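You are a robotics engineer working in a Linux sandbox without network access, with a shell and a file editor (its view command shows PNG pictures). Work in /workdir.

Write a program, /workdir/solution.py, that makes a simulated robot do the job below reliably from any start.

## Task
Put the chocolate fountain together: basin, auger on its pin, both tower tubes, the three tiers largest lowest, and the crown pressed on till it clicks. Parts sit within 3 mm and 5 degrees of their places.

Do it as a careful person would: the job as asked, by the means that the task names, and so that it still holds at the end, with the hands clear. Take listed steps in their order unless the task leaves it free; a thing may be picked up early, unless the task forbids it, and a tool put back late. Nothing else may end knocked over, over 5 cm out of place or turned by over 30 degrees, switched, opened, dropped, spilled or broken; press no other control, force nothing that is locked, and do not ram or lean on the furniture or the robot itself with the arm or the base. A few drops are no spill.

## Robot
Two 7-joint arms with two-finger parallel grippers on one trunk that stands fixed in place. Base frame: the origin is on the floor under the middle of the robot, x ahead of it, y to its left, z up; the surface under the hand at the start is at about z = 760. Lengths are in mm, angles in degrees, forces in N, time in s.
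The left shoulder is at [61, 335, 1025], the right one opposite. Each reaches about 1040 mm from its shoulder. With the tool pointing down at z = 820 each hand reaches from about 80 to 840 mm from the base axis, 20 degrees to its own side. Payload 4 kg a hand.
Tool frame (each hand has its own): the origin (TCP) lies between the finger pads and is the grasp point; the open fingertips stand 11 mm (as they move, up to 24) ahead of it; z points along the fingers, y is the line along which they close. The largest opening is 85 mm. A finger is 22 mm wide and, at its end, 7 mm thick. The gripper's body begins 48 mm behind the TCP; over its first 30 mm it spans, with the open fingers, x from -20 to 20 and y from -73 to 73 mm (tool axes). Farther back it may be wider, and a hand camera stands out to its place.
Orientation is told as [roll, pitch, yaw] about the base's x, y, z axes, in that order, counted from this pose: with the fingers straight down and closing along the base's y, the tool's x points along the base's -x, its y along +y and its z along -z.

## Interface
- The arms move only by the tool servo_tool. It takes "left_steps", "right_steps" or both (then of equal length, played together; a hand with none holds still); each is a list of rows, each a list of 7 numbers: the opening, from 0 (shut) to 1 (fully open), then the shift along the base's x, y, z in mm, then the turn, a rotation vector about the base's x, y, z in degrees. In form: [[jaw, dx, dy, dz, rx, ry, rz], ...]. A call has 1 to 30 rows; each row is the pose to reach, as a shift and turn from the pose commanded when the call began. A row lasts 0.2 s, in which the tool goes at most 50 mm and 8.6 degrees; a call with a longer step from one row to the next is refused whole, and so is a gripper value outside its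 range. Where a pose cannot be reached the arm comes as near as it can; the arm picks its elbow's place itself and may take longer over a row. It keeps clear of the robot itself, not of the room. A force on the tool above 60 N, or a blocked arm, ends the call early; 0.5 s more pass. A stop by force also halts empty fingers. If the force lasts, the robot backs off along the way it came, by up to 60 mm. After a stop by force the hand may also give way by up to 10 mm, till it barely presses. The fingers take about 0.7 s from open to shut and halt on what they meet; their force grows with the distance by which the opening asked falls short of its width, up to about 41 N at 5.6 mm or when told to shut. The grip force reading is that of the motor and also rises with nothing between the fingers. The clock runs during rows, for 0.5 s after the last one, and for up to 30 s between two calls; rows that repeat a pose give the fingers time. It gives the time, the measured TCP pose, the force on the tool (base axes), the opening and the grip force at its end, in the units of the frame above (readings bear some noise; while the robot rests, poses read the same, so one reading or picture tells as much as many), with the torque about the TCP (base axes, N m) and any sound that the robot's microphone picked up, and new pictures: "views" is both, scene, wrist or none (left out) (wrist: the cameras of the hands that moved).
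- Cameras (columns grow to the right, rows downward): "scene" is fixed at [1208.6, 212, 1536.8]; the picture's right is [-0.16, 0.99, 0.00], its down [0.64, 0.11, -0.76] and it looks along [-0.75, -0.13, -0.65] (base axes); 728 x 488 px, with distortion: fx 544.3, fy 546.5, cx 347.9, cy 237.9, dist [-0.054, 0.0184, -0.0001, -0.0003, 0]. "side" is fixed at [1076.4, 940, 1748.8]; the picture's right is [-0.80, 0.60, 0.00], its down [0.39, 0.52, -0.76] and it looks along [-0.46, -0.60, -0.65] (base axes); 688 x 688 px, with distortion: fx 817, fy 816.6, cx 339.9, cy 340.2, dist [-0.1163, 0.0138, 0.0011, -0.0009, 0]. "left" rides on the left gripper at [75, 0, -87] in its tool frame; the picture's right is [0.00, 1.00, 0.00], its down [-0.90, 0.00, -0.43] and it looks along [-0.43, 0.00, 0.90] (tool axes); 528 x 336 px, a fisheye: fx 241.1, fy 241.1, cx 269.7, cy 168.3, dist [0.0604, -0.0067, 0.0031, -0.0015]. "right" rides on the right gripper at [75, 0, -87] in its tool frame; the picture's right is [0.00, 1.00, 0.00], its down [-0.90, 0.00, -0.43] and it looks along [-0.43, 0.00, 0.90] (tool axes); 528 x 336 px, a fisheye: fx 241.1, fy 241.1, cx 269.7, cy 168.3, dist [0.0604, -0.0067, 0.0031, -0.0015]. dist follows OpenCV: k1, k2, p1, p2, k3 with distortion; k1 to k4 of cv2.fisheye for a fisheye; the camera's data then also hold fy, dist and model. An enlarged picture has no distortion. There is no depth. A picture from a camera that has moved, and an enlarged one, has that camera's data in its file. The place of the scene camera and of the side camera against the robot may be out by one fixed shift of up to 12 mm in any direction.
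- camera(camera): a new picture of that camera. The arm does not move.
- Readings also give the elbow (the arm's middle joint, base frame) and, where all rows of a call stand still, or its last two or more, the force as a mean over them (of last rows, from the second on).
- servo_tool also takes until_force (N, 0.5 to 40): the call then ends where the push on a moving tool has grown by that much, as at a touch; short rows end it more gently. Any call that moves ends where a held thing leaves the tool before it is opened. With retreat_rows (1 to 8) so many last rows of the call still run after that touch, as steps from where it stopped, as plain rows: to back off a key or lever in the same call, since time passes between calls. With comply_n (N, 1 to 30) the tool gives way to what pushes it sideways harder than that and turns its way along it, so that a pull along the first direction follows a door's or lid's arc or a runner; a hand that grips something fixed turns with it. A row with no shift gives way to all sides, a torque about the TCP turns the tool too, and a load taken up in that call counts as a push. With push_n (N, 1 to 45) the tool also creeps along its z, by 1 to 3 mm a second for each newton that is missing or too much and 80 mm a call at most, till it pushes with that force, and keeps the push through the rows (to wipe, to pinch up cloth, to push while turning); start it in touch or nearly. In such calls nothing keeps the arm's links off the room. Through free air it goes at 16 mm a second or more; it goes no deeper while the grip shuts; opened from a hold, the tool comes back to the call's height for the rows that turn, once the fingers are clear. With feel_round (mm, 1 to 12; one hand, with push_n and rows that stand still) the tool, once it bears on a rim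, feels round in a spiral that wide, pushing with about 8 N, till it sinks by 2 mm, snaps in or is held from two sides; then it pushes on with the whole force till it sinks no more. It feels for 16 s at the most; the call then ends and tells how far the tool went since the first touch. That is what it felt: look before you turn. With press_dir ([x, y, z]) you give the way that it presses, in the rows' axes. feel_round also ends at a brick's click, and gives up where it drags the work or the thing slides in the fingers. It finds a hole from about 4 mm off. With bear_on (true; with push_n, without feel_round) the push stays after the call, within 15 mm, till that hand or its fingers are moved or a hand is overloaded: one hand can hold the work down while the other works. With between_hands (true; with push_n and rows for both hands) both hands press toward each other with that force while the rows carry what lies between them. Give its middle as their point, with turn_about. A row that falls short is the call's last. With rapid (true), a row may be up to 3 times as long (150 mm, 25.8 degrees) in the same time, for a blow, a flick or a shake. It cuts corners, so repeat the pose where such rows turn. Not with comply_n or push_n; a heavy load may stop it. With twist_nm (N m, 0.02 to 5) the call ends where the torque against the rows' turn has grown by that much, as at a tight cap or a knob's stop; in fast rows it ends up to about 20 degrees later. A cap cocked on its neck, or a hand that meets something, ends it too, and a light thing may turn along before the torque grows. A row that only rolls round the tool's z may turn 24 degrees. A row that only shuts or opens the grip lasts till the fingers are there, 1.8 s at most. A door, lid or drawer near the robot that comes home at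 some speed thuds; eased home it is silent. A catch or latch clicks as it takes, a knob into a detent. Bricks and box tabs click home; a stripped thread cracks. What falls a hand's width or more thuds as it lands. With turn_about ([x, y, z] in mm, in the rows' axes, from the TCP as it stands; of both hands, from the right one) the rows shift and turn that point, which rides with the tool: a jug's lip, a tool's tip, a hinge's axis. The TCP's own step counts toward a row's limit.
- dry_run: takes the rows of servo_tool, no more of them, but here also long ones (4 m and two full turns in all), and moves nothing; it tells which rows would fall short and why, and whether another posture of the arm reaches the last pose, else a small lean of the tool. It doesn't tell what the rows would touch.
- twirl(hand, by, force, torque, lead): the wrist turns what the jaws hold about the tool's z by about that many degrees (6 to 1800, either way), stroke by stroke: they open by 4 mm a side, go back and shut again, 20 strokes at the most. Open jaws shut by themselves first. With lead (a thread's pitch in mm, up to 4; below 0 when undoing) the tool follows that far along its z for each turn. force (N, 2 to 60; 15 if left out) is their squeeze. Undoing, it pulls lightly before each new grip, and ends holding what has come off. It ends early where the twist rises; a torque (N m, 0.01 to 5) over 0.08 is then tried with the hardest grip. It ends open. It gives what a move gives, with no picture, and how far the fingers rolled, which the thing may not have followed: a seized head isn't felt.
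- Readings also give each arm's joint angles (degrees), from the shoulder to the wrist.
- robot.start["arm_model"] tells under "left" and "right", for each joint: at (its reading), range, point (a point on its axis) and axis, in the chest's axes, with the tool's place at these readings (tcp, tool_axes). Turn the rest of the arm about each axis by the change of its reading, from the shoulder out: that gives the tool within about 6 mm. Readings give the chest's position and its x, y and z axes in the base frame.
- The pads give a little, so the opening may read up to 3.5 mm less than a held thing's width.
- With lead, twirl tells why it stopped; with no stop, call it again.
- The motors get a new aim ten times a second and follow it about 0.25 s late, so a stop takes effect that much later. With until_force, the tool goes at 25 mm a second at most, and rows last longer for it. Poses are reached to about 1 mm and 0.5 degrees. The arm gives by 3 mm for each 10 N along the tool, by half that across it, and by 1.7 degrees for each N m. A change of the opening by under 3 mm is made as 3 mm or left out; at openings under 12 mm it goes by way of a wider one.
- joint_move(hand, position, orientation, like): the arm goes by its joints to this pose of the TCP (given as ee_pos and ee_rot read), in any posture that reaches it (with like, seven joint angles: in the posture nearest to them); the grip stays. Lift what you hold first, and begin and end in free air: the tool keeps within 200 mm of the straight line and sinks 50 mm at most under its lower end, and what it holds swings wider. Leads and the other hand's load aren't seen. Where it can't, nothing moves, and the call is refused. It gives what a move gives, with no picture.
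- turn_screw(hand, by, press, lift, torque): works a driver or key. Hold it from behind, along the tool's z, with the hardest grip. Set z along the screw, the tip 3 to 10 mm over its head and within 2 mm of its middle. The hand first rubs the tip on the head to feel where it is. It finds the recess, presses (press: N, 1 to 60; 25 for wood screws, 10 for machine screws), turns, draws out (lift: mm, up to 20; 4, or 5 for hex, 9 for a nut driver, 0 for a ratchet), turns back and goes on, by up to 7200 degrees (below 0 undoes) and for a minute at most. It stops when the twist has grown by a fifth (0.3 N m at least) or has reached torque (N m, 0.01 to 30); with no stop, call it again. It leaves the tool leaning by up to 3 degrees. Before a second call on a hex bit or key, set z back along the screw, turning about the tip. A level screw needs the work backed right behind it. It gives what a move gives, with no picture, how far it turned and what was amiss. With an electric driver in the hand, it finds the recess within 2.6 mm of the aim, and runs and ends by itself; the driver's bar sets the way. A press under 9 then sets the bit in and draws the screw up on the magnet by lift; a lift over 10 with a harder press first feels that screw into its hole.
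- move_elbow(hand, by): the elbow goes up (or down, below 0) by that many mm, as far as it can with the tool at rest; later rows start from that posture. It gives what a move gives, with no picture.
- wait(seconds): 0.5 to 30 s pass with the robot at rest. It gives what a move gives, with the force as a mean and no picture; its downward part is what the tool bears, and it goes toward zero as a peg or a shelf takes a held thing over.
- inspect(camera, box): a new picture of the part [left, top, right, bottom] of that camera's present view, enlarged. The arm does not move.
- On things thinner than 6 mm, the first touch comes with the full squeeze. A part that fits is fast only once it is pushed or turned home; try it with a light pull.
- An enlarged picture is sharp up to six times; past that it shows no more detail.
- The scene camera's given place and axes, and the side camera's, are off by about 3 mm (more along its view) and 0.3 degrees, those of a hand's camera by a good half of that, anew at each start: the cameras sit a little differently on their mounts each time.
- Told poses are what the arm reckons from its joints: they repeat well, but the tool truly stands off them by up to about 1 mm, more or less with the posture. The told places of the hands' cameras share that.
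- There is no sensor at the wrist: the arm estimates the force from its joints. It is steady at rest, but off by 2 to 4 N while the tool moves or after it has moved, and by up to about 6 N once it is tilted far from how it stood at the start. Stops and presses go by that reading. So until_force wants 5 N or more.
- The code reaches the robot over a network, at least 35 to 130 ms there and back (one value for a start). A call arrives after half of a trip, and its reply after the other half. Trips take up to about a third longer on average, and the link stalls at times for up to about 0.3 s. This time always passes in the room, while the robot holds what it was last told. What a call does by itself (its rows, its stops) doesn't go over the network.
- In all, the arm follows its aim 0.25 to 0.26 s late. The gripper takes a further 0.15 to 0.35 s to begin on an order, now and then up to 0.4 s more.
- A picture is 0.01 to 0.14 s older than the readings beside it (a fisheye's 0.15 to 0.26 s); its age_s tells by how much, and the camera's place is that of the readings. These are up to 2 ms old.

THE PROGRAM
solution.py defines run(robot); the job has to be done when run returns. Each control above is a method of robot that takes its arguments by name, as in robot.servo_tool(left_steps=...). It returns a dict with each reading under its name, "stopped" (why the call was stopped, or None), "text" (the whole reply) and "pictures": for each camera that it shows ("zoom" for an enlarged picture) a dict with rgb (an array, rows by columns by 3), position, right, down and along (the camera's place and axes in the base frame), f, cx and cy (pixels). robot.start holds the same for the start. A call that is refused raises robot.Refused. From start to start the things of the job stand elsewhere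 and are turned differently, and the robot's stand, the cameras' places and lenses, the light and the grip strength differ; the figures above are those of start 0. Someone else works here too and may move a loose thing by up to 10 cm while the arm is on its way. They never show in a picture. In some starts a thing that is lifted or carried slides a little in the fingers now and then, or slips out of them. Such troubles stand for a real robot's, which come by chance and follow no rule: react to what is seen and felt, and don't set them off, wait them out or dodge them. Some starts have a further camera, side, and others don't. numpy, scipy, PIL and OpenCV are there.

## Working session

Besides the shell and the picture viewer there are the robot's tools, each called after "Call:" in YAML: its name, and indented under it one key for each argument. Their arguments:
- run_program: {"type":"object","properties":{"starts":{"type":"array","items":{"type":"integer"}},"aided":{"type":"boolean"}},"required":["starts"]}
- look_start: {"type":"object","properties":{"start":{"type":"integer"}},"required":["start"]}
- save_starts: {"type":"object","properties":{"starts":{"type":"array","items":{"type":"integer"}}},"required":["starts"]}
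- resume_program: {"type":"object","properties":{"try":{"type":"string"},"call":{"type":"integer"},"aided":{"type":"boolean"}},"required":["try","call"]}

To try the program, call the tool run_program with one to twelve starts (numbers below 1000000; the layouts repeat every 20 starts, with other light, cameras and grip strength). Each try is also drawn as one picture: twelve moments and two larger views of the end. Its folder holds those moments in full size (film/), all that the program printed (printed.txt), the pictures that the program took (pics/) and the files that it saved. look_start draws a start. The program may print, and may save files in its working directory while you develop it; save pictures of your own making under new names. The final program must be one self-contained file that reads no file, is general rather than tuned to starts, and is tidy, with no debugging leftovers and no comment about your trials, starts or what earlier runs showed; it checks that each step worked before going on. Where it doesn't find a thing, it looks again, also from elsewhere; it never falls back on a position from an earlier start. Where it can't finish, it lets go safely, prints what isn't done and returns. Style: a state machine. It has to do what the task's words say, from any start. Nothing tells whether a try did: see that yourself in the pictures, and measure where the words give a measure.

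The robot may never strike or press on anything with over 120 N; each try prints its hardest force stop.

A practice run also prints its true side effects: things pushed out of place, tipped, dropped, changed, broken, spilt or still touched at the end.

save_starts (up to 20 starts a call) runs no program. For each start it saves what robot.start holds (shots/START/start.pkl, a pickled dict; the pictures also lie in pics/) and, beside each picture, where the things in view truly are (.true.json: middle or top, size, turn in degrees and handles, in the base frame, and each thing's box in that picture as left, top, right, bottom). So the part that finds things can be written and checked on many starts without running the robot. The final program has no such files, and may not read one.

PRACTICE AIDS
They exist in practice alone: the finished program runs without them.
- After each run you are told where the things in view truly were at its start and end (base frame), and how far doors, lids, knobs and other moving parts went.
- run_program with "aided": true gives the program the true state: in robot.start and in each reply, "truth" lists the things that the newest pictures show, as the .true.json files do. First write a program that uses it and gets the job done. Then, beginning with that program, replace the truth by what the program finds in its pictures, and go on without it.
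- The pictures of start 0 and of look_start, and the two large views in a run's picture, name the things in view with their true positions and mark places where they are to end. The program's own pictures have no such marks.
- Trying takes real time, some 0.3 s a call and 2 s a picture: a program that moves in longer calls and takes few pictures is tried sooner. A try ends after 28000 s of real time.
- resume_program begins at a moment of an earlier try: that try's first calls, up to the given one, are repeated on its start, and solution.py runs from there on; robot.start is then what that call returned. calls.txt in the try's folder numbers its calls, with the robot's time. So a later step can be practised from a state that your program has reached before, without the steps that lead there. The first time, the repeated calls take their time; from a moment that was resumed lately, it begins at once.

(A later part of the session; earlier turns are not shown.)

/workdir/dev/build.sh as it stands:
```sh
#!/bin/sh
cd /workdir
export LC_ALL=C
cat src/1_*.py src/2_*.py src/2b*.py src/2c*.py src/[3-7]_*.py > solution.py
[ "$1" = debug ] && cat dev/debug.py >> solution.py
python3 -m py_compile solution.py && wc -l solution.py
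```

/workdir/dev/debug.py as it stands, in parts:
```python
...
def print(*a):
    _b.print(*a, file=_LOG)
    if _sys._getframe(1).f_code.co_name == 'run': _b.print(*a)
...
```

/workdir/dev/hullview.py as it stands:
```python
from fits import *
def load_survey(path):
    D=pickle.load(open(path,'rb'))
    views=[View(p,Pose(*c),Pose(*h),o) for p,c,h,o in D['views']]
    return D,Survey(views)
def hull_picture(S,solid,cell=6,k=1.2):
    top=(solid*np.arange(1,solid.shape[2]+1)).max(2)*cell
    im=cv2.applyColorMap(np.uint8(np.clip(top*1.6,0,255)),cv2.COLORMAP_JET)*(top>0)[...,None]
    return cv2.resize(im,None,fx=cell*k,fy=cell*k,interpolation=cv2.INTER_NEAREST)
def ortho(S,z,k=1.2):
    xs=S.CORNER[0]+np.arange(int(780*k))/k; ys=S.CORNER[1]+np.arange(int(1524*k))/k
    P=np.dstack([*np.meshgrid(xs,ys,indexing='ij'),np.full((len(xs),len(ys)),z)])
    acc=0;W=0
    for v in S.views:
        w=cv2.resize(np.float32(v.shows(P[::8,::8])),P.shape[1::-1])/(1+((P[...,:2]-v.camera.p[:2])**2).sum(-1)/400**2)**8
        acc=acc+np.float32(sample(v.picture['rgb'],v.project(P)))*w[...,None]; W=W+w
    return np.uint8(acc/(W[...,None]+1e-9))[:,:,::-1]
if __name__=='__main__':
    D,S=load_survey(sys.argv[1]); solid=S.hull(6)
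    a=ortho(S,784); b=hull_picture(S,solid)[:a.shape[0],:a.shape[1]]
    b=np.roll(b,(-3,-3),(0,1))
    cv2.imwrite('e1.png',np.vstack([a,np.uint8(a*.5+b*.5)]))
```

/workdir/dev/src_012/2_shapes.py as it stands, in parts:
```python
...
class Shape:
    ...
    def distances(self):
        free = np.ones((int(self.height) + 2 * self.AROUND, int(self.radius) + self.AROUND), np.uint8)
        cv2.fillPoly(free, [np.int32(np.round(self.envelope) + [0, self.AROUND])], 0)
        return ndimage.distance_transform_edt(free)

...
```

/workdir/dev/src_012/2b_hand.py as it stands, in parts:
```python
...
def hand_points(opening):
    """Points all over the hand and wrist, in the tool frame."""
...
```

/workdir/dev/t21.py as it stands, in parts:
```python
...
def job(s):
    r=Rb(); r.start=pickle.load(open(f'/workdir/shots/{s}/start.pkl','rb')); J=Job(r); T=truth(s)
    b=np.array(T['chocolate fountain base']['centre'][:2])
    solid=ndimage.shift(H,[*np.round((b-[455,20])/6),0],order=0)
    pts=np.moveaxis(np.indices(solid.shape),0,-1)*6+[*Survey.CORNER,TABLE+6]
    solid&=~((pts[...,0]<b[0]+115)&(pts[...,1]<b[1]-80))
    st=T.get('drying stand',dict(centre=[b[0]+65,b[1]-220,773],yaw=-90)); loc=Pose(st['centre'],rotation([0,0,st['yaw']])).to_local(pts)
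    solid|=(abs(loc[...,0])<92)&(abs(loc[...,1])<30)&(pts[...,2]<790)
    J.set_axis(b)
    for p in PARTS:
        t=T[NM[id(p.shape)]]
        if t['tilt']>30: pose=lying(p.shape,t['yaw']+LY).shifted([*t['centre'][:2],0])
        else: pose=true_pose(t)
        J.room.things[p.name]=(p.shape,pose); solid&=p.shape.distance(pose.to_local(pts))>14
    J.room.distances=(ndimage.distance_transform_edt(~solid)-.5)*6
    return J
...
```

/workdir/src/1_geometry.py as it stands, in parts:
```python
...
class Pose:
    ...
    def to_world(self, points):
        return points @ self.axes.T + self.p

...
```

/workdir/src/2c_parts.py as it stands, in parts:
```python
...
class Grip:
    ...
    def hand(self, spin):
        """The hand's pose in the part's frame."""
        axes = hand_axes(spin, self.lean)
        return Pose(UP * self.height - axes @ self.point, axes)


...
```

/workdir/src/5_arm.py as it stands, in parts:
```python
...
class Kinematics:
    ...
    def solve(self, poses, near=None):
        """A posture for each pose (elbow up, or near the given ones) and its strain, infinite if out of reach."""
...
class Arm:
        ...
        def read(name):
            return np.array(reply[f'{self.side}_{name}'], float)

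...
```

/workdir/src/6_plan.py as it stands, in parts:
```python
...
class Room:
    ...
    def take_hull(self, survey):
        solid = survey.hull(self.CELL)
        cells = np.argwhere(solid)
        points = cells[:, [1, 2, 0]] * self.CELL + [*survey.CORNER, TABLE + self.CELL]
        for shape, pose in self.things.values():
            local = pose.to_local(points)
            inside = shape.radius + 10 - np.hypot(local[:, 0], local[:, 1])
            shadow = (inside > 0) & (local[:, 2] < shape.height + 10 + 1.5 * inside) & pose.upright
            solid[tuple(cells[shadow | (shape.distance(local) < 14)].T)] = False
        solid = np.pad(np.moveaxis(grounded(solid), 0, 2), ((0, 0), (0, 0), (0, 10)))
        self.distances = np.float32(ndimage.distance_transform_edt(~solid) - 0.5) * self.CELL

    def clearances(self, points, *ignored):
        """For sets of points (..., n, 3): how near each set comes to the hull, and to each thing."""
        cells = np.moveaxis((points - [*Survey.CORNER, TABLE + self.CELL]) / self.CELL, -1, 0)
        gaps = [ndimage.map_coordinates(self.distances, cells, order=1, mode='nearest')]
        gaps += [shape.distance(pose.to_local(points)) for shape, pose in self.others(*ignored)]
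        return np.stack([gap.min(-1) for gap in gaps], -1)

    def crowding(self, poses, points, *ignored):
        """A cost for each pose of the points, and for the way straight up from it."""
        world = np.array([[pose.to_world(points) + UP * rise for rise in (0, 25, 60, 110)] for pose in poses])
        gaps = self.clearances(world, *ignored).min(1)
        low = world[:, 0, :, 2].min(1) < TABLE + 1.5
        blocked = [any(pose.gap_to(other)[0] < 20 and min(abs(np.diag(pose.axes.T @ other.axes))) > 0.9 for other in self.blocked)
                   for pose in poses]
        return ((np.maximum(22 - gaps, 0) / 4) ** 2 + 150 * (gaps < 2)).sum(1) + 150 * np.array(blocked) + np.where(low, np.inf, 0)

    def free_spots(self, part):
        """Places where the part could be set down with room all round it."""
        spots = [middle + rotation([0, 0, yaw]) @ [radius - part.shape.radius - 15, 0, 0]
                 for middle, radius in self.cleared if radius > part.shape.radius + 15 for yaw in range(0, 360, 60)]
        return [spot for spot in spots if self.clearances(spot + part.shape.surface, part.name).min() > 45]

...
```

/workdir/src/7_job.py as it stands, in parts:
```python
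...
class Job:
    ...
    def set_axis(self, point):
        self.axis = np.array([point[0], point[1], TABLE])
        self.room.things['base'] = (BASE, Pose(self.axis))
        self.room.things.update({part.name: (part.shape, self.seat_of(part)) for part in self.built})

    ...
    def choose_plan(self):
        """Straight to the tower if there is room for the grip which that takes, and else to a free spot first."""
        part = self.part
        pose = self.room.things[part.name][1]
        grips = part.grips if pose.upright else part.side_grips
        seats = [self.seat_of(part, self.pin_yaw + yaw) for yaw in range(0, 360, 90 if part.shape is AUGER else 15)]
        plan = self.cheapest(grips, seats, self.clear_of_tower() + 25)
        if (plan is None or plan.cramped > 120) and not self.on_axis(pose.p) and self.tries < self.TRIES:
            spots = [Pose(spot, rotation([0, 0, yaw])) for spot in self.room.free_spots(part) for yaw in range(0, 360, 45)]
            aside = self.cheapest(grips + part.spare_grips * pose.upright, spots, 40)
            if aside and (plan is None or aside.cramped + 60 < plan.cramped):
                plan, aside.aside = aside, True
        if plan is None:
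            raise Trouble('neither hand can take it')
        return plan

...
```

```bash
cd /workdir/dev && cat > t23.py <<'E'
from t21 import *
for real in (0,1):
    J=job(14)
    if real:
        D,S=load_survey('../runs/012_start54/survey122.pkl')
        J.room.things={k:(NAME[n],Pose(p,a)) for k,(n,p,a) in D['things'].items()}; J.room.take_hull(S)
    J.room.cleared.append((J.room.things['basin'][1].p,83.6)); J.todo=J.todo[2:]; J.set_axis(J.axis)
    part=J.part; spots=J.room.free_spots(part); print(np.array(spots))
    pose=J.room.things[part.name][1]
    for g in part.spare_grips+part.grips:
        picks=[pose@g.hand(s) for s in range(0,360,15)]
        print(J.room.crowding(picks,hand_points(48),part.name).round())
        print(np.array([J.room.clearances(np.array([p.to_world(hand_points(48)) for p in picks]),part.name)[:,k] for k in (0,2)]).round())
        print([a.kinematics.solve(picks)[1].round() for a in J.arms.values()])
    p=J.choose_plan(); print(p.arm.side,p.grip,p.cramped,p.cost,p.aside,p.goal.p,list(J.room.things))
E
python3 t23.py
```

```text
[[570.6  182.   760.  ]
 [547.8  221.49 760.  ]
 [502.2  221.49 760.  ]
 [479.4  182.   760.  ]
 [502.2  142.51 760.  ]
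 [547.8  142.51 760.  ]]
[214. 369. 367. 369. 367. 205. 203. 192. 189. 190. 201. 203. 214. 369. 367. 369. 367. 205. 203. 194. 193. 194. 201. 203.]
[[-3. -3. -3. -3. -3. -3. -3. -3. -3. -3. -3. -3. -3. -3. -3. -3. -3. -3. -3. -3. -3. -3. -3. -3.]
 [ 2.  0.  1.  0.  1.  6.  7. 16. 22. 17.  8.  7.  2.  0.  1.  0.  1.  6.  7. 16. 22. 17.  8.  7.]]
[array([0., 0., 0., 0., 0., 0., 0., 0., 0., 0., 0., 0., 0., 0., 0., 2., 4., 1., 0., 0., 0., 0., 0., 0.]), array([0., 0., 0., 0., 0., 0., 0., 0., 0., 0., 0., 0., 0., 0., 0., 0., 0., 0., 0., 0., 1., 3., 1., 0.])]
[214. 369. 369. 369. 369. 373. 393. 374. 365. 362. 201. 201. 200. 367. 369. 369. 214. 203. 194. 189. 189. 189. 193. 201.]
[[-3. -3. -3. -3. -3. -2. 10. 21. 35. 41. 35. 24. 13.  1. -3. -3. -3. -3. -3. -3. -3. -3. -3. -3.]
 [ 2.  0.  0.  0.  0.  0.  0.  0.  0.  0.  0.  0.  0.  0.  0.  0.  2.  7. 13. 20. 27. 21. 14.  8.]]
[array([ 0.,  0.,  0.,  0.,  0.,  1.,  1.,  0.,  0.,  0.,  0., inf, inf, inf, inf, inf, inf, inf, inf, inf, inf, inf, inf,  0.]), array([inf, inf, inf,  0.,  0.,  0.,  0.,  1.,  1.,  0.,  0.,  0.,  0.,  0.,  0., inf, inf, inf, inf, inf, inf, inf, inf, inf])]
right Grip(width=38, height=52.5, lean=45, across=-11, back=0.0) 199.51186642917378 211.45803372343087 False [505. -80. 813.] ['base', 'basin', 'auger', 'wide tube', 'narrow tube', 'large tier', 'medium tier', 'small tier', 'crown']
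[[570.71 181.63 760.14]
 [547.91 221.12 760.14]
 [502.31 221.12 760.14]
 [479.51 181.63 760.14]
 [502.31 142.14 760.14]
 [547.91 142.14 760.14]]
[194. 196. 197. 195. 201. 212. 369. 369. 369. 369. 212. 201. 194. 189. 190. 195. 201. 212. 369. 369. 369. 369. 212. 201.]
[[-3. -3. -3. -3. -3. -3. -3. -3. -3. -3. -3. -3. -3. -3. -3. -3. -3. -3. -3. -3. -3. -3. -3. -3.]
 [13. 20. 19. 12.  8.  3.  0.  0.  0.  0.  3.  8. 13. 20. 19. 12.  8.  3.  0.  0.  0.  0.  3.  8.]]
[array([0., 0., 0., 0., 0., 0., 0., 0., 0., 0., 0., 0., 0., 0., 0., 0., 0., 0., 0., 0., 1., 3., 2., 0.]), array([0., 0., 2., 2., 1., 0., 0., 0., 0., 0., 0., 0., 0., 0., 0., 0., 0., 0., 0., 0., 0., 0., 0., 0.])]
[191. 189. 189. 192. 199. 212. 369. 369. 369. 369. 370. 544. 380. 370. 363. 361. 363. 195. 356. 369. 369. 369. 209. 197.]
[[-3. -3. -3. -3. -3. -3. -3. -3. -3. -3. -3. 10. 20. 33. 43. 43. 32. 19.  8. -3. -3. -3. -3. -3.]
 [16. 24. 23. 15.  9.  3.  0.  0.  0.  0.  0.  0.  0.  0.  0.  0.  0.  0.  0.  0.  0.  0.  4. 10.]]
[array([inf, inf, inf, inf, inf,  0.,  0.,  0.,  0.,  0.,  0.,  1.,  0.,  0.,  0.,  0., inf, inf, inf, inf, inf, inf, inf, inf]), array([inf, inf, inf, inf, inf, inf, inf, inf,  0.,  0.,  0.,  0.,  2.,  1.,  0.,  0.,  0.,  0.,  0.,  0.,  0., inf, inf, inf])]
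right Grip(width=38, height=52.5, lean=45, across=-11, back=0.0) 196.32199930424963 207.959684281448 False [505. -80. 813.] ['base', 'basin', 'large tier', 'auger', 'crown', 'wide tube', 'medium tier', 'small tier', 'narrow tube']
```

```bash
cd /workdir && python3 - <<'E'
def sub(s,a,b,n=1):
    assert s.count(a)>=1,a
    return s.replace(a,b,n)
p='src/6_plan.py'; s=open(p).read()
s=sub(s,'''        self.distances = np.float32(ndimage.distance_transform_edt(~solid) - 0.5) * self.CELL
''','''        self.distances = np.zeros(solid.shape, np.float32)
        for cells, sign in ((~solid, 1), (solid, -1)):
            self.distances[cells] = sign * self.CELL * (ndimage.distance_transform_edt(cells)[cells] - 0.5)
''')
s=sub(s,'''        return ((np.maximum(22 - gaps, 0) / 4) ** 2 + 150 * (gaps < 2)).sum(1) + 150 * np.array(blocked) + np.where(low, np.inf, 0)
''','''        hits = (gaps[:, 1:] < 2).sum(1) + blocked + 0.2 * (gaps[:, 0] < 2)
        return ((np.maximum(22 - gaps, 0) / 4) ** 2).sum(1) + 150 * hits + np.where(low, np.inf, 0)
''')
s=sub(s,'''how near each set comes to the hull, and to each thing."""''','''how near each set comes to the hull (below 0 inside), and to each thing."""''')
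open(p,'w').write(s)
s=open('dev/t21.py').read()
s=s.replace("(ndimage.distance_transform_edt(~solid)-.5)*6","np.where(solid,.5-ndimage.distance_transform_edt(solid),ndimage.distance_transform_edt(~solid)-.5)*6")
open('dev/t21.py','w').write(s)
E
cd dev; python3 t23.py | grep -v array | tail -12
```

```text
 [547.91 221.12 760.14]
 [502.31 221.12 760.14]
 [479.51 181.63 760.14]
 [502.31 142.14 760.14]
 [547.91 142.14 760.14]]
[ 99.  96.  91.  97.  90. 117. 312. 343. 347. 335. 190. 162. 111. 166. 277. 295. 305. 205. 312. 343. 347. 335. 190. 162.]
[[-10.  -9.  -7.  -9.  -6. -10. -18. -24. -25. -23. -25. -22. -13. -25. -41. -42. -43. -27. -18. -24. -25. -23. -25. -22.]
 [ 13.  20.  19.  12.   8.   3.   0.   0.   0.   0.   3.   8.  13.  20.  19.  12.   8.   3.   0.   0.   0.   0.   3.   8.]]
[408. 420. 465. 473. 473. 415. 546. 413. 357. 309. 267. 424. 380. 370. 363. 361. 363. 195. 236. 260. 424. 696. 478. 366.]
[[-56. -57. -61. -62. -61. -51. -49. -35. -26. -14.  -5.  10.  20.  33.  43.  43.  32.  19.   8.  -6. -37. -66. -61. -50.]
 [ 16.  24.  23.  15.   9.   3.   0.   0.   0.   0.   0.   0.   0.   0.   0.   0.   0.   0.   0.   0.   0.   0.   4.  10.]]
right Grip(width=38, height=54, lean=0.0, across=0.0, back=0.0) 91.99272631980115 99.04871852730334 True [502.31 142.14 760.14] ['base', 'basin', 'large tier', 'auger', 'crown', 'wide tube', 'medium tier', 'small tier', 'narrow tube']
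```

```bash
cd /workdir && sed -i 's/plan.cramped > 120)/plan.cramped > 60)/; s/aside.cramped + 60 < plan.cramped/aside.cramped + 30 < plan.cramped/' src/7_job.py && cd dev && python3 t21.py 14 6 && cd .. && sh dev/build.sh debug
```

```text
14 basi l0 0/17 | auge r0 0/1 | wide r0 95/110ASIDE | wide l45 0/12 | narr r0 0/9 | larg l45 0/38 | medi r45 0/23 | smal r0 0/21 | crow r0 0/3 11
6 basi l0 22/39 | auge r0 0/1 | wide r45 0/12 | narr r0 0/9 | larg l45 0/38 | medi r45 0/23 | smal r0 0/22 | crow r0 0/3 9
1538 solution.py
```

Call:
run_program:
  starts: [61,64,65,76,67,71,74,68,69,72]
  aided: true

```text
start 61: the program ran to its end; ended at 729 s after 442 calls; force stops 0; side effects: none; picture: runs/018_start61/film.png
truly, at the start (base frame, mm): fountain basin middle [505.0, 246.0, 778.0], turned 161.0 degrees; auger middle [558.0, -128.0, 842.0], turned -86.0 degrees; wide tower tube middle [540.0, -230.0, 810.0], turned 61.0 degrees; large fountain tier middle [476.0, 472.0, 779.0], turned -66.0 degrees; narrow tower tube middle [595.0, -323.0, 804.0], turned -159.0 degrees; medium fountain tier middle [454.0, -127.0, 780.0], turned -89.0 degrees; small fountain tier middle [437.0, -251.0, 777.0], turned 144.0 degrees; fountain crown middle [463.0, -429.0, 771.0], turned 31.0 degrees; spray bottle trigger middle [728.0, -408.0, 985.0], turned to -0.0 degrees (shut 0.0, open 20.0); chocolate fountain base middle [505.0, 20.0, 802.0], turned -90.0 degrees; turntable plate middle [762.0, 170.0, 871.0], turned to -0.0 degrees (shut 0.0, open 360.0); drying stand middle [562.0, -188.0, 773.0], turned -86.0 degrees; spray bottle middle [710.0, -440.0, 895.0], turned -120.0 degrees; brown tape roll middle [695.0, -70.0, 772.0], turned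 110.0 degrees; cake turntable middle [762.0, 170.0, 807.0], turned 90.0 degrees; clear tape roll middle [710.0, -200.0, 772.0], turned 110.0 degrees
truly, at the end (base frame, mm): fountain basin middle [505.0, 20.0, 828.0], turned 131.0 degrees; auger middle [504.0, 20.0, 896.0], turned -90.0 degrees; wide tower tube middle [505.0, 20.0, 851.0], turned 92.0 degrees; large fountain tier middle [506.0, 20.0, 866.0], turned -81.0 degrees; narrow tower tube middle [505.0, 21.0, 919.0], turned -99.0 degrees; medium fountain tier middle [506.0, 21.0, 906.0], turned -89.0 degrees; small fountain tier middle [505.0, 21.0, 933.0], turned 100.0 degrees; fountain crown middle [505.0, 21.0, 963.0], turned 31.0 degrees; spray bottle trigger middle [728.0, -408.0, 985.0], turned to -0.0 degrees (shut 0.0, open 20.0); drying stand middle [562.0, -188.0, 773.0], turned -86.0 degrees; spray bottle middle [710.0, -440.0, 895.0], turned -120.0 degrees; turntable plate middle [762.0, 170.0, 871.0], turned to -0.0 degrees (shut 0.0, open 360.0); clear tape roll middle [710.0, -200.0, 772.0], turned 110.0 degrees; tape hub middle [715.0, 435.0, 781.0], turned 120.0 degrees; chocolate fountain base middle [505.0, 20.0, 802.0], turned -90.0 degrees; cake turntable middle [762.0, 170.0, 807.0], turned 90.0 degrees
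truly, parts that move: spray bottle trigger turns from 0 (shut) to 20 (open) degrees: -0 at the start, -0 to -0 on the way, -0 at the end; turntable plate turns from 0 (shut) to 360 (open) degrees: -0 at the start, -0 to -0 on the way, -0 at the end
The fountain is together.
calls 442 time 728.8 cpu 56 MB 316

start 64: the program ran to its end; ended at 896 s after 507 calls; force stops 0; side effects: none; picture: runs/018_start64/film.png
truly, at the start (base frame, mm): fountain basin middle [463.0, 289.0, 778.0], turned -77.0 degrees; auger middle [514.0, -131.0, 842.0], turned -90.0 degrees; wide tower tube middle [514.0, -191.0, 810.0], turned -90.0 degrees; large fountain tier middle [446.0, 514.0, 779.0], turned 20.0 degrees; narrow tower tube middle [514.0, -353.0, 777.0], turned 178.0 degrees; medium fountain tier middle [406.0, -141.0, 780.0], turned -85.0 degrees; small fountain tier middle [409.0, -261.0, 777.0], turned 25.0 degrees; fountain crown middle [463.0, -376.0, 771.0], turned -67.0 degrees; spray bottle trigger middle [678.0, -408.0, 985.0], turned to -0.0 degrees (shut 0.0, open 20.0); chocolate fountain base middle [455.0, 20.0, 802.0], turned -90.0 degrees; spray bottle middle [660.0, -440.0, 895.0], turned -120.0 degrees; drying stand middle [514.0, -191.0, 773.0], turned -90.0 degrees; turntable plate middle [712.0, 170.0, 871.0], turned to -0.0 degrees (shut 0.0, open 360.0); clear tape roll middle [660.0, -200.0, 772.0], turned 110.0 degrees; cake turntable middle [712.0, 170.0, 807.0], turned 90.0 degrees; brown tape roll middle [645.0, -70.0, 772.0], turned 110.0 degrees
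truly, at the end (base frame, mm): fountain basin middle [455.0, 20.0, 828.0], turned -123.0 degrees; auger middle [455.0, 20.0, 896.0], turned -93.0 degrees; wide tower tube middle [455.0, 21.0, 851.0], turned -62.0 degrees; large fountain tier middle [455.0, 21.0, 866.0], turned 19.0 degrees; narrow tower tube middle [454.0, 21.0, 919.0], turned -17.0 degrees; medium fountain tier middle [454.0, 22.0, 906.0], turned -86.0 degrees; small fountain tier middle [455.0, 22.0, 933.0], turned -6.0 degrees; fountain crown middle [454.0, 21.0, 963.0], turned -53.0 degrees; spray bottle trigger middle [678.0, -408.0, 985.0], turned to -0.0 degrees (shut 0.0, open 20.0); drying stand middle [514.0, -191.0, 773.0], turned -90.0 degrees; spray bottle middle [660.0, -440.0, 895.0], turned -120.0 degrees; clear tape roll middle [660.0, -200.0, 772.0], turned 110.0 degrees; turntable plate middle [712.0, 170.0, 871.0], turned to -0.0 degrees (shut 0.0, open 360.0); chocolate fountain base middle [455.0, 20.0, 802.0], turned -90.0 degrees; brown tape roll middle [645.0, -70.0, 772.0], turned 110.0 degrees
truly, parts that move: spray bottle trigger turns from 0 (shut) to 20 (open) degrees: -0 at the start, -0 to -0 on the way, -0 at the end; turntable plate turns from 0 (shut) to 360 (open) degrees: -0 at the start, -0 to -0 on the way, -0 at the end
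crown: it found no way there; nothing moved
The fountain is together.
calls 507 time 896.2 cpu 71 MB 329

start 65: the program ran to its end; ended at 754 s after 443 calls; force stops 0; side effects: none; picture: runs/018_start65/film.png
truly, at the start (base frame, mm): fountain basin middle [368.0, 248.0, 778.0], turned -65.0 degrees; auger middle [474.0, -147.0, 842.0], turned -89.0 degrees; wide tower tube middle [506.0, -348.0, 798.0], turned -60.0 degrees; large fountain tier middle [434.0, 459.0, 779.0], turned 169.0 degrees; narrow tower tube middle [381.0, -257.0, 804.0], turned -52.0 degrees; medium fountain tier middle [310.0, -158.0, 780.0], turned -163.0 degrees; small fountain tier middle [383.0, -439.0, 777.0], turned 88.0 degrees; fountain crown middle [358.0, -342.0, 771.0], turned -91.0 degrees; turntable plate middle [662.0, 170.0, 871.0], turned to -0.0 degrees (shut 0.0, open 360.0); spray bottle trigger middle [628.0, -408.0, 985.0], turned to -0.0 degrees (shut 0.0, open 20.0); chocolate fountain base middle [405.0, 20.0, 802.0], turned -90.0 degrees; cake turntable middle [662.0, 170.0, 807.0], turned 90.0 degrees; brown tape roll middle [595.0, -70.0, 772.0], turned 110.0 degrees; spray bottle middle [610.0, -440.0, 895.0], turned -120.0 degrees; drying stand middle [475.0, -207.0, 773.0], turned -89.0 degrees; large purple rag middle [765.0, -90.0, 773.0], its own corners [[800.0, 77.0, 778.0], [667.0, -104.0, 760.0], [752.0, -241.0, 766.0], [836.0, -86.0, 766.0]], 32% lying open
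truly, at the end (base frame, mm): fountain basin middle [405.0, 20.0, 828.0], turned -50.0 degrees; auger middle [405.0, 20.0, 896.0], turned -92.0 degrees; wide tower tube middle [404.0, 20.0, 851.0], turned 15.0 degrees; large fountain tier middle [405.0, 20.0, 866.0], turned 154.0 degrees; narrow tower tube middle [405.0, 21.0, 919.0], turned -66.0 degrees; medium fountain tier middle [404.0, 21.0, 906.0], turned -178.0 degrees; small fountain tier middle [405.0, 20.0, 933.0], turned 88.0 degrees; fountain crown middle [405.0, 21.0, 963.0], turned -120.0 degrees; spray bottle trigger middle [628.0, -408.0, 985.0], turned to -0.0 degrees (shut 0.0, open 20.0); drying stand middle [475.0, -207.0, 773.0], turned -89.0 degrees; spray bottle middle [610.0, -440.0, 895.0], turned -120.0 degrees; turntable plate middle [662.0, 170.0, 871.0], turned to -0.0 degrees (shut 0.0, open 360.0); clear tape roll middle [610.0, -200.0, 772.0], turned 110.0 degrees; tape hub middle [615.0, 435.0, 781.0], turned 120.0 degrees; chocolate fountain base middle [405.0, 20.0, 802.0], turned -90.0 degrees; cake turntable middle [662.0, 170.0, 807.0], turned 90.0 degrees
truly, parts that move: turntable plate turns from 0 (shut) to 360 (open) degrees: -0 at the start, -0 to -0 on the way, -0 at the end; spray bottle trigger turns from 0 (shut) to 20 (open) degrees: -0 at the start, -0 to -0 on the way, -0 at the end
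The fountain is together.
calls 443 time 754.2 cpu 58 MB 313

start 76: the program ran to its end; ended at 915 s after 524 calls; force stops 0; side effects: none; picture: runs/018_start76/film.png
truly, at the start (base frame, mm): fountain basin middle [511.0, 278.0, 778.0], turned 163.0 degrees; auger middle [577.0, -90.0, 842.0], turned -91.0 degrees; wide tower tube middle [626.0, -286.0, 782.0], turned 26.0 degrees; large fountain tier middle [499.0, 510.0, 779.0], turned -71.0 degrees; narrow tower tube middle [424.0, -347.0, 804.0], turned -23.0 degrees; medium fountain tier middle [445.0, -85.0, 780.0], turned -98.0 degrees; small fountain tier middle [439.0, -229.0, 777.0], turned -100.0 degrees; fountain crown middle [536.0, -383.0, 771.0], turned 90.0 degrees; spray bottle trigger middle [728.0, -358.0, 985.0], turned to -0.0 degrees (shut 0.0, open 20.0); chocolate fountain base middle [505.0, 70.0, 802.0], turned -90.0 degrees; spray bottle middle [710.0, -390.0, 895.0], turned -120.0 degrees; drying stand middle [575.0, -150.0, 773.0], turned -91.0 degrees; clear tape roll middle [710.0, -150.0, 772.0], turned 110.0 degrees; turntable plate middle [762.0, 220.0, 871.0], turned to -0.0 degrees (shut 0.0, open 360.0); brown tape roll middle [695.0, -20.0, 772.0], turned 110.0 degrees
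truly, at the end (base frame, mm): fountain basin middle [505.0, 70.0, 828.0], turned 133.0 degrees; auger middle [504.0, 70.0, 896.0], turned -91.0 degrees; wide tower tube middle [505.0, 70.0, 851.0], turned 45.0 degrees; large fountain tier middle [505.0, 71.0, 866.0], turned -74.0 degrees; narrow tower tube middle [504.0, 70.0, 919.0], turned -38.0 degrees; medium fountain tier middle [505.0, 70.0, 906.0], turned -97.0 degrees; small fountain tier middle [504.0, 71.0, 933.0], turned -71.0 degrees; fountain crown middle [504.0, 70.0, 963.0], turned -180.0 degrees; spray bottle trigger middle [728.0, -358.0, 985.0], turned to -0.0 degrees (shut 0.0, open 20.0); drying stand middle [575.0, -150.0, 773.0], turned -91.0 degrees; spray bottle middle [710.0, -390.0, 895.0], turned -120.0 degrees; turntable plate middle [762.0, 220.0, 871.0], turned to -0.0 degrees (shut 0.0, open 360.0); clear tape roll middle [710.0, -150.0, 772.0], turned 110.0 degrees; tape hub middle [715.0, 485.0, 781.0], turned 120.0 degrees; chocolate fountain base middle [505.0, 70.0, 802.0], turned -90.0 degrees; brown tape roll middle [695.0, -20.0, 772.0], turned 110.0 degrees
truly, parts that move: spray bottle trigger turns from 0 (shut) to 20 (open) degrees: -0 at the start, -0 to -0 on the way, -0 at the end; turntable plate turns from 0 (shut) to 360 (open) degrees: -0 at the start, -0 to -0 on the way, -0 at the end
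large tier: it is no longer where it was
The fountain is together.
calls 524 time 914.8 cpu 75 MB 324

start 67: the program ran to its end; ended at 1214 s after 631 calls; force stops 0; side effects: cf crown on the floor; picture: runs/018_start67/film.png
truly, at the start (base frame, mm): fountain basin middle [487.0, 268.0, 778.0], turned -74.0 degrees; auger middle [520.0, -80.0, 842.0], turned -90.0 degrees; wide tower tube middle [481.0, -334.0, 798.0], turned 103.0 degrees; large fountain tier middle [462.0, 544.0, 779.0], turned 86.0 degrees; narrow tower tube middle [544.0, -268.0, 804.0], turned 105.0 degrees; medium fountain tier middle [419.0, -82.0, 780.0], turned -88.0 degrees; small fountain tier middle [434.0, -187.0, 777.0], turned -91.0 degrees; fountain crown middle [400.0, -298.0, 771.0], turned 16.0 degrees; spray bottle trigger middle [678.0, -358.0, 985.0], turned to -0.0 degrees (shut 0.0, open 20.0); spray bottle middle [660.0, -390.0, 895.0], turned -120.0 degrees; chocolate fountain base middle [455.0, 70.0, 802.0], turned -90.0 degrees; drying stand middle [520.0, -140.0, 773.0], turned -90.0 degrees; clear tape roll middle [660.0, -150.0, 772.0], turned 110.0 degrees; turntable plate middle [712.0, 220.0, 871.0], turned to -0.0 degrees (shut 0.0, open 360.0); brown tape roll middle [645.0, -20.0, 772.0], turned 110.0 degrees; cake turntable middle [712.0, 220.0, 807.0], turned 90.0 degrees
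truly, at the end (base frame, mm): fountain basin middle [456.0, 70.0, 828.0], turned -89.0 degrees; auger middle [455.0, 71.0, 896.0], turned -92.0 degrees; wide tower tube middle [455.0, 70.0, 851.0], turned 97.0 degrees; large fountain tier middle [455.0, 70.0, 866.0], turned -3.0 degrees; narrow tower tube middle [455.0, 70.0, 919.0], turned 165.0 degrees; medium fountain tier middle [456.0, 70.0, 906.0], turned -73.0 degrees; small fountain tier middle [455.0, 71.0, 934.0], turned -120.0 degrees; fountain crown middle [-565.0, -568.0, 22.0], turned 35.0 degrees; spray bottle trigger middle [678.0, -358.0, 985.0], turned to -0.0 degrees (shut 0.0, open 20.0); drying stand middle [520.0, -140.0, 773.0], turned -90.0 degrees; spray bottle middle [660.0, -390.0, 895.0], turned -120.0 degrees; turntable plate middle [712.0, 220.0, 871.0], turned to -0.0 degrees (shut 0.0, open 360.0); clear tape roll middle [660.0, -150.0, 772.0], turned 110.0 degrees; tape hub middle [665.0, 485.0, 781.0], turned 120.0 degrees; cake turntable middle [712.0, 220.0, 807.0], turned 90.0 degrees; chocolate fountain base middle [455.0, 70.0, 802.0], turned -90.0 degrees
truly, parts that move: spray bottle trigger turns from 0 (shut) to 20 (open) degrees: -0 at the start, -0 to -0 on the way, -0 at the end; turntable plate turns from 0 (shut) to 360 (open) degrees: -0 at the start, -0 to -0 on the way, -0 at the end
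crown: the right hand met something on its way
crown: it is nowhere to be seen
crown: it is nowhere to be seen
crown: it is nowhere to be seen
crown: it is nowhere to be seen
Not done: crown
calls 631 time 1214.3 cpu 95 MB 328

start 71: the program ran to its end; ended at 894 s after 498 calls; force stops 0; side effects: none; picture: runs/018_start71/film.png
truly, at the start (base frame, mm): fountain basin middle [578.0, 325.0, 778.0], turned -97.0 degrees; auger middle [618.0, -49.0, 842.0], turned -91.0 degrees; wide tower tube middle [617.0, -109.0, 810.0], turned -91.0 degrees; large fountain tier middle [574.0, 530.0, 779.0], turned 103.0 degrees; narrow tower tube middle [616.0, -169.0, 816.0], turned -91.0 degrees; medium fountain tier middle [602.0, -352.0, 780.0], turned -161.0 degrees; small fountain tier middle [531.0, -197.0, 777.0], turned -93.0 degrees; fountain crown middle [479.0, -312.0, 771.0], turned 49.0 degrees; spray bottle trigger middle [778.0, -358.0, 985.0], turned to -0.0 degrees (shut 0.0, open 20.0); chocolate fountain base middle [555.0, 70.0, 802.0], turned -90.0 degrees; drying stand middle [617.0, -109.0, 773.0], turned -91.0 degrees; spray bottle middle [760.0, -390.0, 895.0], turned -120.0 degrees; clear tape roll middle [760.0, -150.0, 772.0], turned 110.0 degrees; turntable plate middle [812.0, 220.0, 871.0], turned to -0.0 degrees (shut 0.0, open 360.0)
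truly, at the end (base frame, mm): fountain basin middle [555.0, 70.0, 828.0], turned -142.0 degrees; auger middle [555.0, 70.0, 896.0], turned -90.0 degrees; wide tower tube middle [556.0, 70.0, 851.0], turned -31.0 degrees; large fountain tier middle [556.0, 69.0, 866.0], turned 89.0 degrees; narrow tower tube middle [555.0, 70.0, 919.0], turned -45.0 degrees; medium fountain tier middle [556.0, 70.0, 906.0], turned -131.0 degrees; small fountain tier middle [555.0, 70.0, 933.0], turned -93.0 degrees; fountain crown middle [555.0, 70.0, 963.0], turned 49.0 degrees; spray bottle trigger middle [778.0, -358.0, 985.0], turned to -0.0 degrees (shut 0.0, open 20.0); spray bottle middle [760.0, -390.0, 895.0], turned -120.0 degrees; drying stand middle [628.0, -110.0, 773.0], turned -85.0 degrees; turntable plate middle [812.0, 220.0, 871.0], turned to -0.0 degrees (shut 0.0, open 360.0); clear tape roll middle [760.0, -150.0, 772.0], turned 110.0 degrees; tape hub middle [765.0, 485.0, 781.0], turned 120.0 degrees; cake turntable middle [812.0, 220.0, 807.0], turned 90.0 degrees; chocolate fountain base middle [555.0, 70.0, 802.0], turned -90.0 degrees
truly, parts that move: spray bottle trigger turns from 0 (shut) to 20 (open) degrees: -0 at the start, -0 to -0 on the way, -0 at the end; turntable plate turns from 0 (shut) to 360 (open) degrees: -0 at the start, -0 to -0 on the way, -0 at the end
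crown: the right hand cannot get a view of it
The fountain is together.
calls 498 time 894.1 cpu 63 MB 320

start 74: the program ran to its end; ended at 1925 s after 979 calls; force stops 0; side effects: none; picture: runs/018_start74/film.png
truly, at the start (base frame, mm): fountain basin middle [525.0, 182.0, 778.0], turned -77.0 degrees; auger middle [550.0, -269.0, 842.0], turned -85.0 degrees; wide tower tube middle [620.0, -35.0, 798.0], turned 80.0 degrees; large fountain tier middle [517.0, 417.0, 779.0], turned 78.0 degrees; narrow tower tube middle [424.0, -512.0, 804.0], turned 106.0 degrees; medium fountain tier middle [427.0, -221.0, 780.0], turned -89.0 degrees; small fountain tier middle [466.0, -336.0, 777.0], turned -89.0 degrees; fountain crown middle [537.0, -519.0, 771.0], turned 8.0 degrees; spray bottle trigger middle [729.0, -508.0, 985.0], turned to -0.0 degrees (shut 0.0, open 20.0); drying stand middle [556.0, -328.0, 773.0], turned -85.0 degrees; spray bottle middle [710.0, -540.0, 895.0], turned -120.0 degrees; chocolate fountain base middle [505.0, -80.0, 802.0], turned -90.0 degrees; turntable plate middle [762.0, 70.0, 871.0], turned to -0.0 degrees (shut 0.0, open 360.0); clear tape roll middle [710.0, -300.0, 772.0], turned 110.0 degrees; cake turntable middle [762.0, 70.0, 807.0], turned 90.0 degrees; brown tape roll middle [695.0, -170.0, 772.0], turned 110.0 degrees
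truly, at the end (base frame, mm): fountain basin middle [504.0, -80.0, 828.0], turned -135.0 degrees; auger middle [505.0, -80.0, 896.0], turned -93.0 degrees; wide tower tube middle [504.0, -80.0, 851.0], turned 53.0 degrees; large fountain tier middle [503.0, -80.0, 866.0], turned 39.0 degrees; narrow tower tube middle [504.0, -80.0, 919.0], turned -133.0 degrees; medium fountain tier middle [504.0, -80.0, 906.0], turned -86.0 degrees; small fountain tier middle [504.0, -80.0, 933.0], turned -89.0 degrees; fountain crown middle [504.0, -80.0, 963.0], turned 95.0 degrees; spray bottle trigger middle [729.0, -508.0, 985.0], turned to -0.0 degrees (shut 0.0, open 20.0); drying stand middle [556.0, -328.0, 773.0], turned -85.0 degrees; spray bottle middle [710.0, -540.0, 895.0], turned -120.0 degrees; turntable plate middle [763.0, 71.0, 871.0], turned to -0.3 degrees (shut 0.0, open 360.0); clear tape roll middle [710.0, -300.0, 772.0], turned 110.0 degrees; tape hub middle [715.0, 335.0, 781.0], turned 120.0 degrees; chocolate fountain base middle [505.0, -80.0, 802.0], turned -90.0 degrees; cake turntable middle [763.0, 71.0, 807.0], turned 90.0 degrees
truly, parts that move: spray bottle trigger turns from 0 (shut) to 20 (open) degrees: -0 at the start, -0 to -0 on the way, -0 at the end; turntable plate turns from 0 (shut) to 360 (open) degrees: -0 at the start, -0.3 to -0 on the way, -0.3 at the end
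basin: the left hand met something on its way
wide tube: it found no way there; nothing moved
wide tube: it is no longer where it was
narrow tube: the right hand met something on its way
large tier: the left hand met something on its way
crown: it found no way there; nothing moved
The fountain is together.
calls 979 time 1924.7 cpu 185 MB 339

start 68: the program ran to its end; ended at 749 s after 444 calls; force stops 0; side effects: none; picture: runs/018_start68/film.png
truly, at the start (base frame, mm): fountain basin middle [361.0, 305.0, 778.0], turned -12.0 degrees; auger middle [416.0, -72.0, 842.0], turned -95.0 degrees; wide tower tube middle [411.0, -132.0, 810.0], turned -95.0 degrees; large fountain tier middle [320.0, 512.0, 779.0], turned 64.0 degrees; narrow tower tube middle [268.0, -380.0, 804.0], turned 70.0 degrees; medium fountain tier middle [299.0, -95.0, 780.0], turned -93.0 degrees; small fountain tier middle [305.0, -195.0, 777.0], turned -90.0 degrees; fountain crown middle [381.0, -331.0, 771.0], turned 91.0 degrees; spray bottle trigger middle [578.0, -358.0, 985.0], turned to -0.0 degrees (shut 0.0, open 20.0); turntable plate middle [612.0, 220.0, 871.0], turned to -0.0 degrees (shut 0.0, open 360.0); chocolate fountain base middle [355.0, 70.0, 802.0], turned -90.0 degrees; brown tape roll middle [545.0, -20.0, 772.0], turned 110.0 degrees; spray bottle middle [560.0, -390.0, 895.0], turned -120.0 degrees; cake turntable middle [612.0, 220.0, 807.0], turned 90.0 degrees; drying stand middle [411.0, -132.0, 773.0], turned -95.0 degrees; clear tape roll middle [560.0, -150.0, 772.0], turned 110.0 degrees
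truly, at the end (base frame, mm): fountain basin middle [355.0, 70.0, 828.0], turned -57.0 degrees; auger middle [355.0, 70.0, 896.0], turned -89.0 degrees; wide tower tube middle [354.0, 70.0, 851.0], turned -80.0 degrees; large fountain tier middle [354.0, 70.0, 866.0], turned 49.0 degrees; narrow tower tube middle [355.0, 70.0, 919.0], turned 71.0 degrees; medium fountain tier middle [356.0, 71.0, 906.0], turned -107.0 degrees; small fountain tier middle [356.0, 70.0, 933.0], turned -120.0 degrees; fountain crown middle [355.0, 70.0, 963.0], turned 120.0 degrees; spray bottle trigger middle [578.0, -358.0, 985.0], turned to -0.0 degrees (shut 0.0, open 20.0); drying stand middle [411.0, -132.0, 773.0], turned -95.0 degrees; spray bottle middle [560.0, -390.0, 895.0], turned -120.0 degrees; clear tape roll middle [560.0, -150.0, 772.0], turned 110.0 degrees; turntable plate middle [612.0, 220.0, 871.0], turned to -0.0 degrees (shut 0.0, open 360.0); chocolate fountain base middle [355.0, 70.0, 802.0], turned -90.0 degrees; brown tape roll middle [545.0, -20.0, 772.0], turned 110.0 degrees
truly, parts that move: spray bottle trigger turns from 0 (shut) to 20 (open) degrees: -0 at the start, -0 to -0 on the way, -0 at the end; turntable plate turns from 0 (shut) to 360 (open) degrees: -0 at the start, -0 to -0 on the way, -0 at the end
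The fountain is together.
calls 444 time 748.4 cpu 57 MB 311

start 69: the program ran to its end; ended at 738 s after 445 calls; force stops 0; side effects: none; picture: runs/018_start69/film.png
truly, at the start (base frame, mm): fountain basin middle [481.0, 186.0, 778.0], turned -157.0 degrees; auger middle [520.0, -180.0, 842.0], turned -90.0 degrees; wide tower tube middle [520.0, -240.0, 810.0], turned -90.0 degrees; large fountain tier middle [434.0, 479.0, 779.0], turned 13.0 degrees; narrow tower tube middle [580.0, -361.0, 804.0], turned -33.0 degrees; medium fountain tier middle [411.0, -183.0, 780.0], turned 86.0 degrees; small fountain tier middle [393.0, -328.0, 777.0], turned -104.0 degrees; fountain crown middle [424.0, -485.0, 771.0], turned 107.0 degrees; chocolate fountain base middle [455.0, -30.0, 802.0], turned -90.0 degrees; spray bottle trigger middle [679.0, -458.0, 985.0], turned to -0.0 degrees (shut 0.0, open 20.0); spray bottle middle [660.0, -490.0, 895.0], turned -120.0 degrees; turntable plate middle [712.0, 120.0, 871.0], turned to -0.0 degrees (shut 0.0, open 360.0); brown tape roll middle [645.0, -120.0, 772.0], turned 110.0 degrees; drying stand middle [520.0, -240.0, 773.0], turned -90.0 degrees; cake turntable middle [712.0, 120.0, 807.0], turned 90.0 degrees
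truly, at the end (base frame, mm): fountain basin middle [455.0, -30.0, 828.0], turned 172.0 degrees; auger middle [455.0, -30.0, 896.0], turned -92.0 degrees; wide tower tube middle [455.0, -30.0, 851.0], turned -60.0 degrees; large fountain tier middle [455.0, -30.0, 866.0], turned 14.0 degrees; narrow tower tube middle [455.0, -30.0, 919.0], turned 42.0 degrees; medium fountain tier middle [455.0, -30.0, 906.0], turned 86.0 degrees; small fountain tier middle [455.0, -29.0, 933.0], turned -43.0 degrees; fountain crown middle [455.0, -30.0, 963.0], turned -163.0 degrees; spray bottle trigger middle [679.0, -458.0, 985.0], turned to -0.0 degrees (shut 0.0, open 20.0); drying stand middle [520.0, -240.0, 773.0], turned -90.0 degrees; spray bottle middle [660.0, -490.0, 895.0], turned -120.0 degrees; turntable plate middle [712.0, 120.0, 871.0], turned to -0.0 degrees (shut 0.0, open 360.0); clear tape roll middle [660.0, -250.0, 772.0], turned 110.0 degrees; tape hub middle [665.0, 385.0, 781.0], turned 120.0 degrees; chocolate fountain base middle [455.0, -30.0, 802.0], turned -90.0 degrees; cake turntable middle [712.0, 120.0, 807.0], turned 90.0 degrees
truly, parts that move: spray bottle trigger turns from 0 (shut) to 20 (open) degrees: -0 at the start, -0 to -0 on the way, -0 at the end; turntable plate turns from 0 (shut) to 360 (open) degrees: -0 at the start, -0 to -0 on the way, -0 at the end
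The fountain is together.
calls 445 time 738.3 cpu 56 MB 318

start 72: the program ran to its end; ended at 764 s after 444 calls; force stops 0; side effects: none; picture: runs/018_start72/film.png
truly, at the start (base frame, mm): fountain basin middle [476.0, 295.0, 778.0], turned -4.0 degrees; auger middle [578.0, -73.0, 842.0], turned -94.0 degrees; wide tower tube middle [574.0, -132.0, 810.0], turned -94.0 degrees; large fountain tier middle [547.0, 500.0, 779.0], turned 28.0 degrees; narrow tower tube middle [518.0, -270.0, 804.0], turned 138.0 degrees; medium fountain tier middle [476.0, -72.0, 780.0], turned -90.0 degrees; small fountain tier middle [438.0, -184.0, 777.0], turned -70.0 degrees; fountain crown middle [416.0, -367.0, 771.0], turned -83.0 degrees; spray bottle trigger middle [728.0, -358.0, 985.0], turned to -0.0 degrees (shut 0.0, open 20.0); chocolate fountain base middle [505.0, 70.0, 802.0], turned -90.0 degrees; spray bottle middle [710.0, -390.0, 895.0], turned -120.0 degrees; drying stand middle [574.0, -132.0, 773.0], turned -94.0 degrees; clear tape roll middle [710.0, -150.0, 772.0], turned 110.0 degrees; turntable plate middle [762.0, 220.0, 871.0], turned to -0.0 degrees (shut 0.0, open 360.0); brown tape roll middle [695.0, -20.0, 772.0], turned 110.0 degrees; cake turntable middle [762.0, 220.0, 807.0], turned 90.0 degrees
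truly, at the end (base frame, mm): fountain basin middle [505.0, 70.0, 828.0], turned -47.0 degrees; auger middle [505.0, 70.0, 896.0], turned -91.0 degrees; wide tower tube middle [505.0, 70.0, 851.0], turned -79.0 degrees; large fountain tier middle [505.0, 70.0, 866.0], turned 13.0 degrees; narrow tower tube middle [505.0, 71.0, 919.0], turned 123.0 degrees; medium fountain tier middle [505.0, 70.0, 906.0], turned -83.0 degrees; small fountain tier middle [505.0, 71.0, 933.0], turned -118.0 degrees; fountain crown middle [505.0, 71.0, 963.0], turned -25.0 degrees; spray bottle trigger middle [728.0, -358.0, 985.0], turned to -0.0 degrees (shut 0.0, open 20.0); drying stand middle [574.0, -132.0, 773.0], turned -94.0 degrees; spray bottle middle [710.0, -390.0, 895.0], turned -120.0 degrees; turntable plate middle [762.0, 220.0, 871.0], turned to -0.0 degrees (shut 0.0, open 360.0); clear tape roll middle [710.0, -150.0, 772.0], turned 110.0 degrees; tape hub middle [715.0, 485.0, 781.0], turned 120.0 degrees; chocolate fountain base middle [505.0, 70.0, 802.0], turned -90.0 degrees; cake turntable middle [762.0, 220.0, 807.0], turned 90.0 degrees
truly, parts that move: spray bottle trigger turns from 0 (shut) to 20 (open) degrees: -0 at the start, -0 to -0 on the way, -0 at the end; turntable plate turns from 0 (shut) to 360 (open) degrees: -0 at the start, -0 to -0 on the way, -0 at the end
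The fountain is together.
calls 444 time 764.0 cpu 57 MB 318
```

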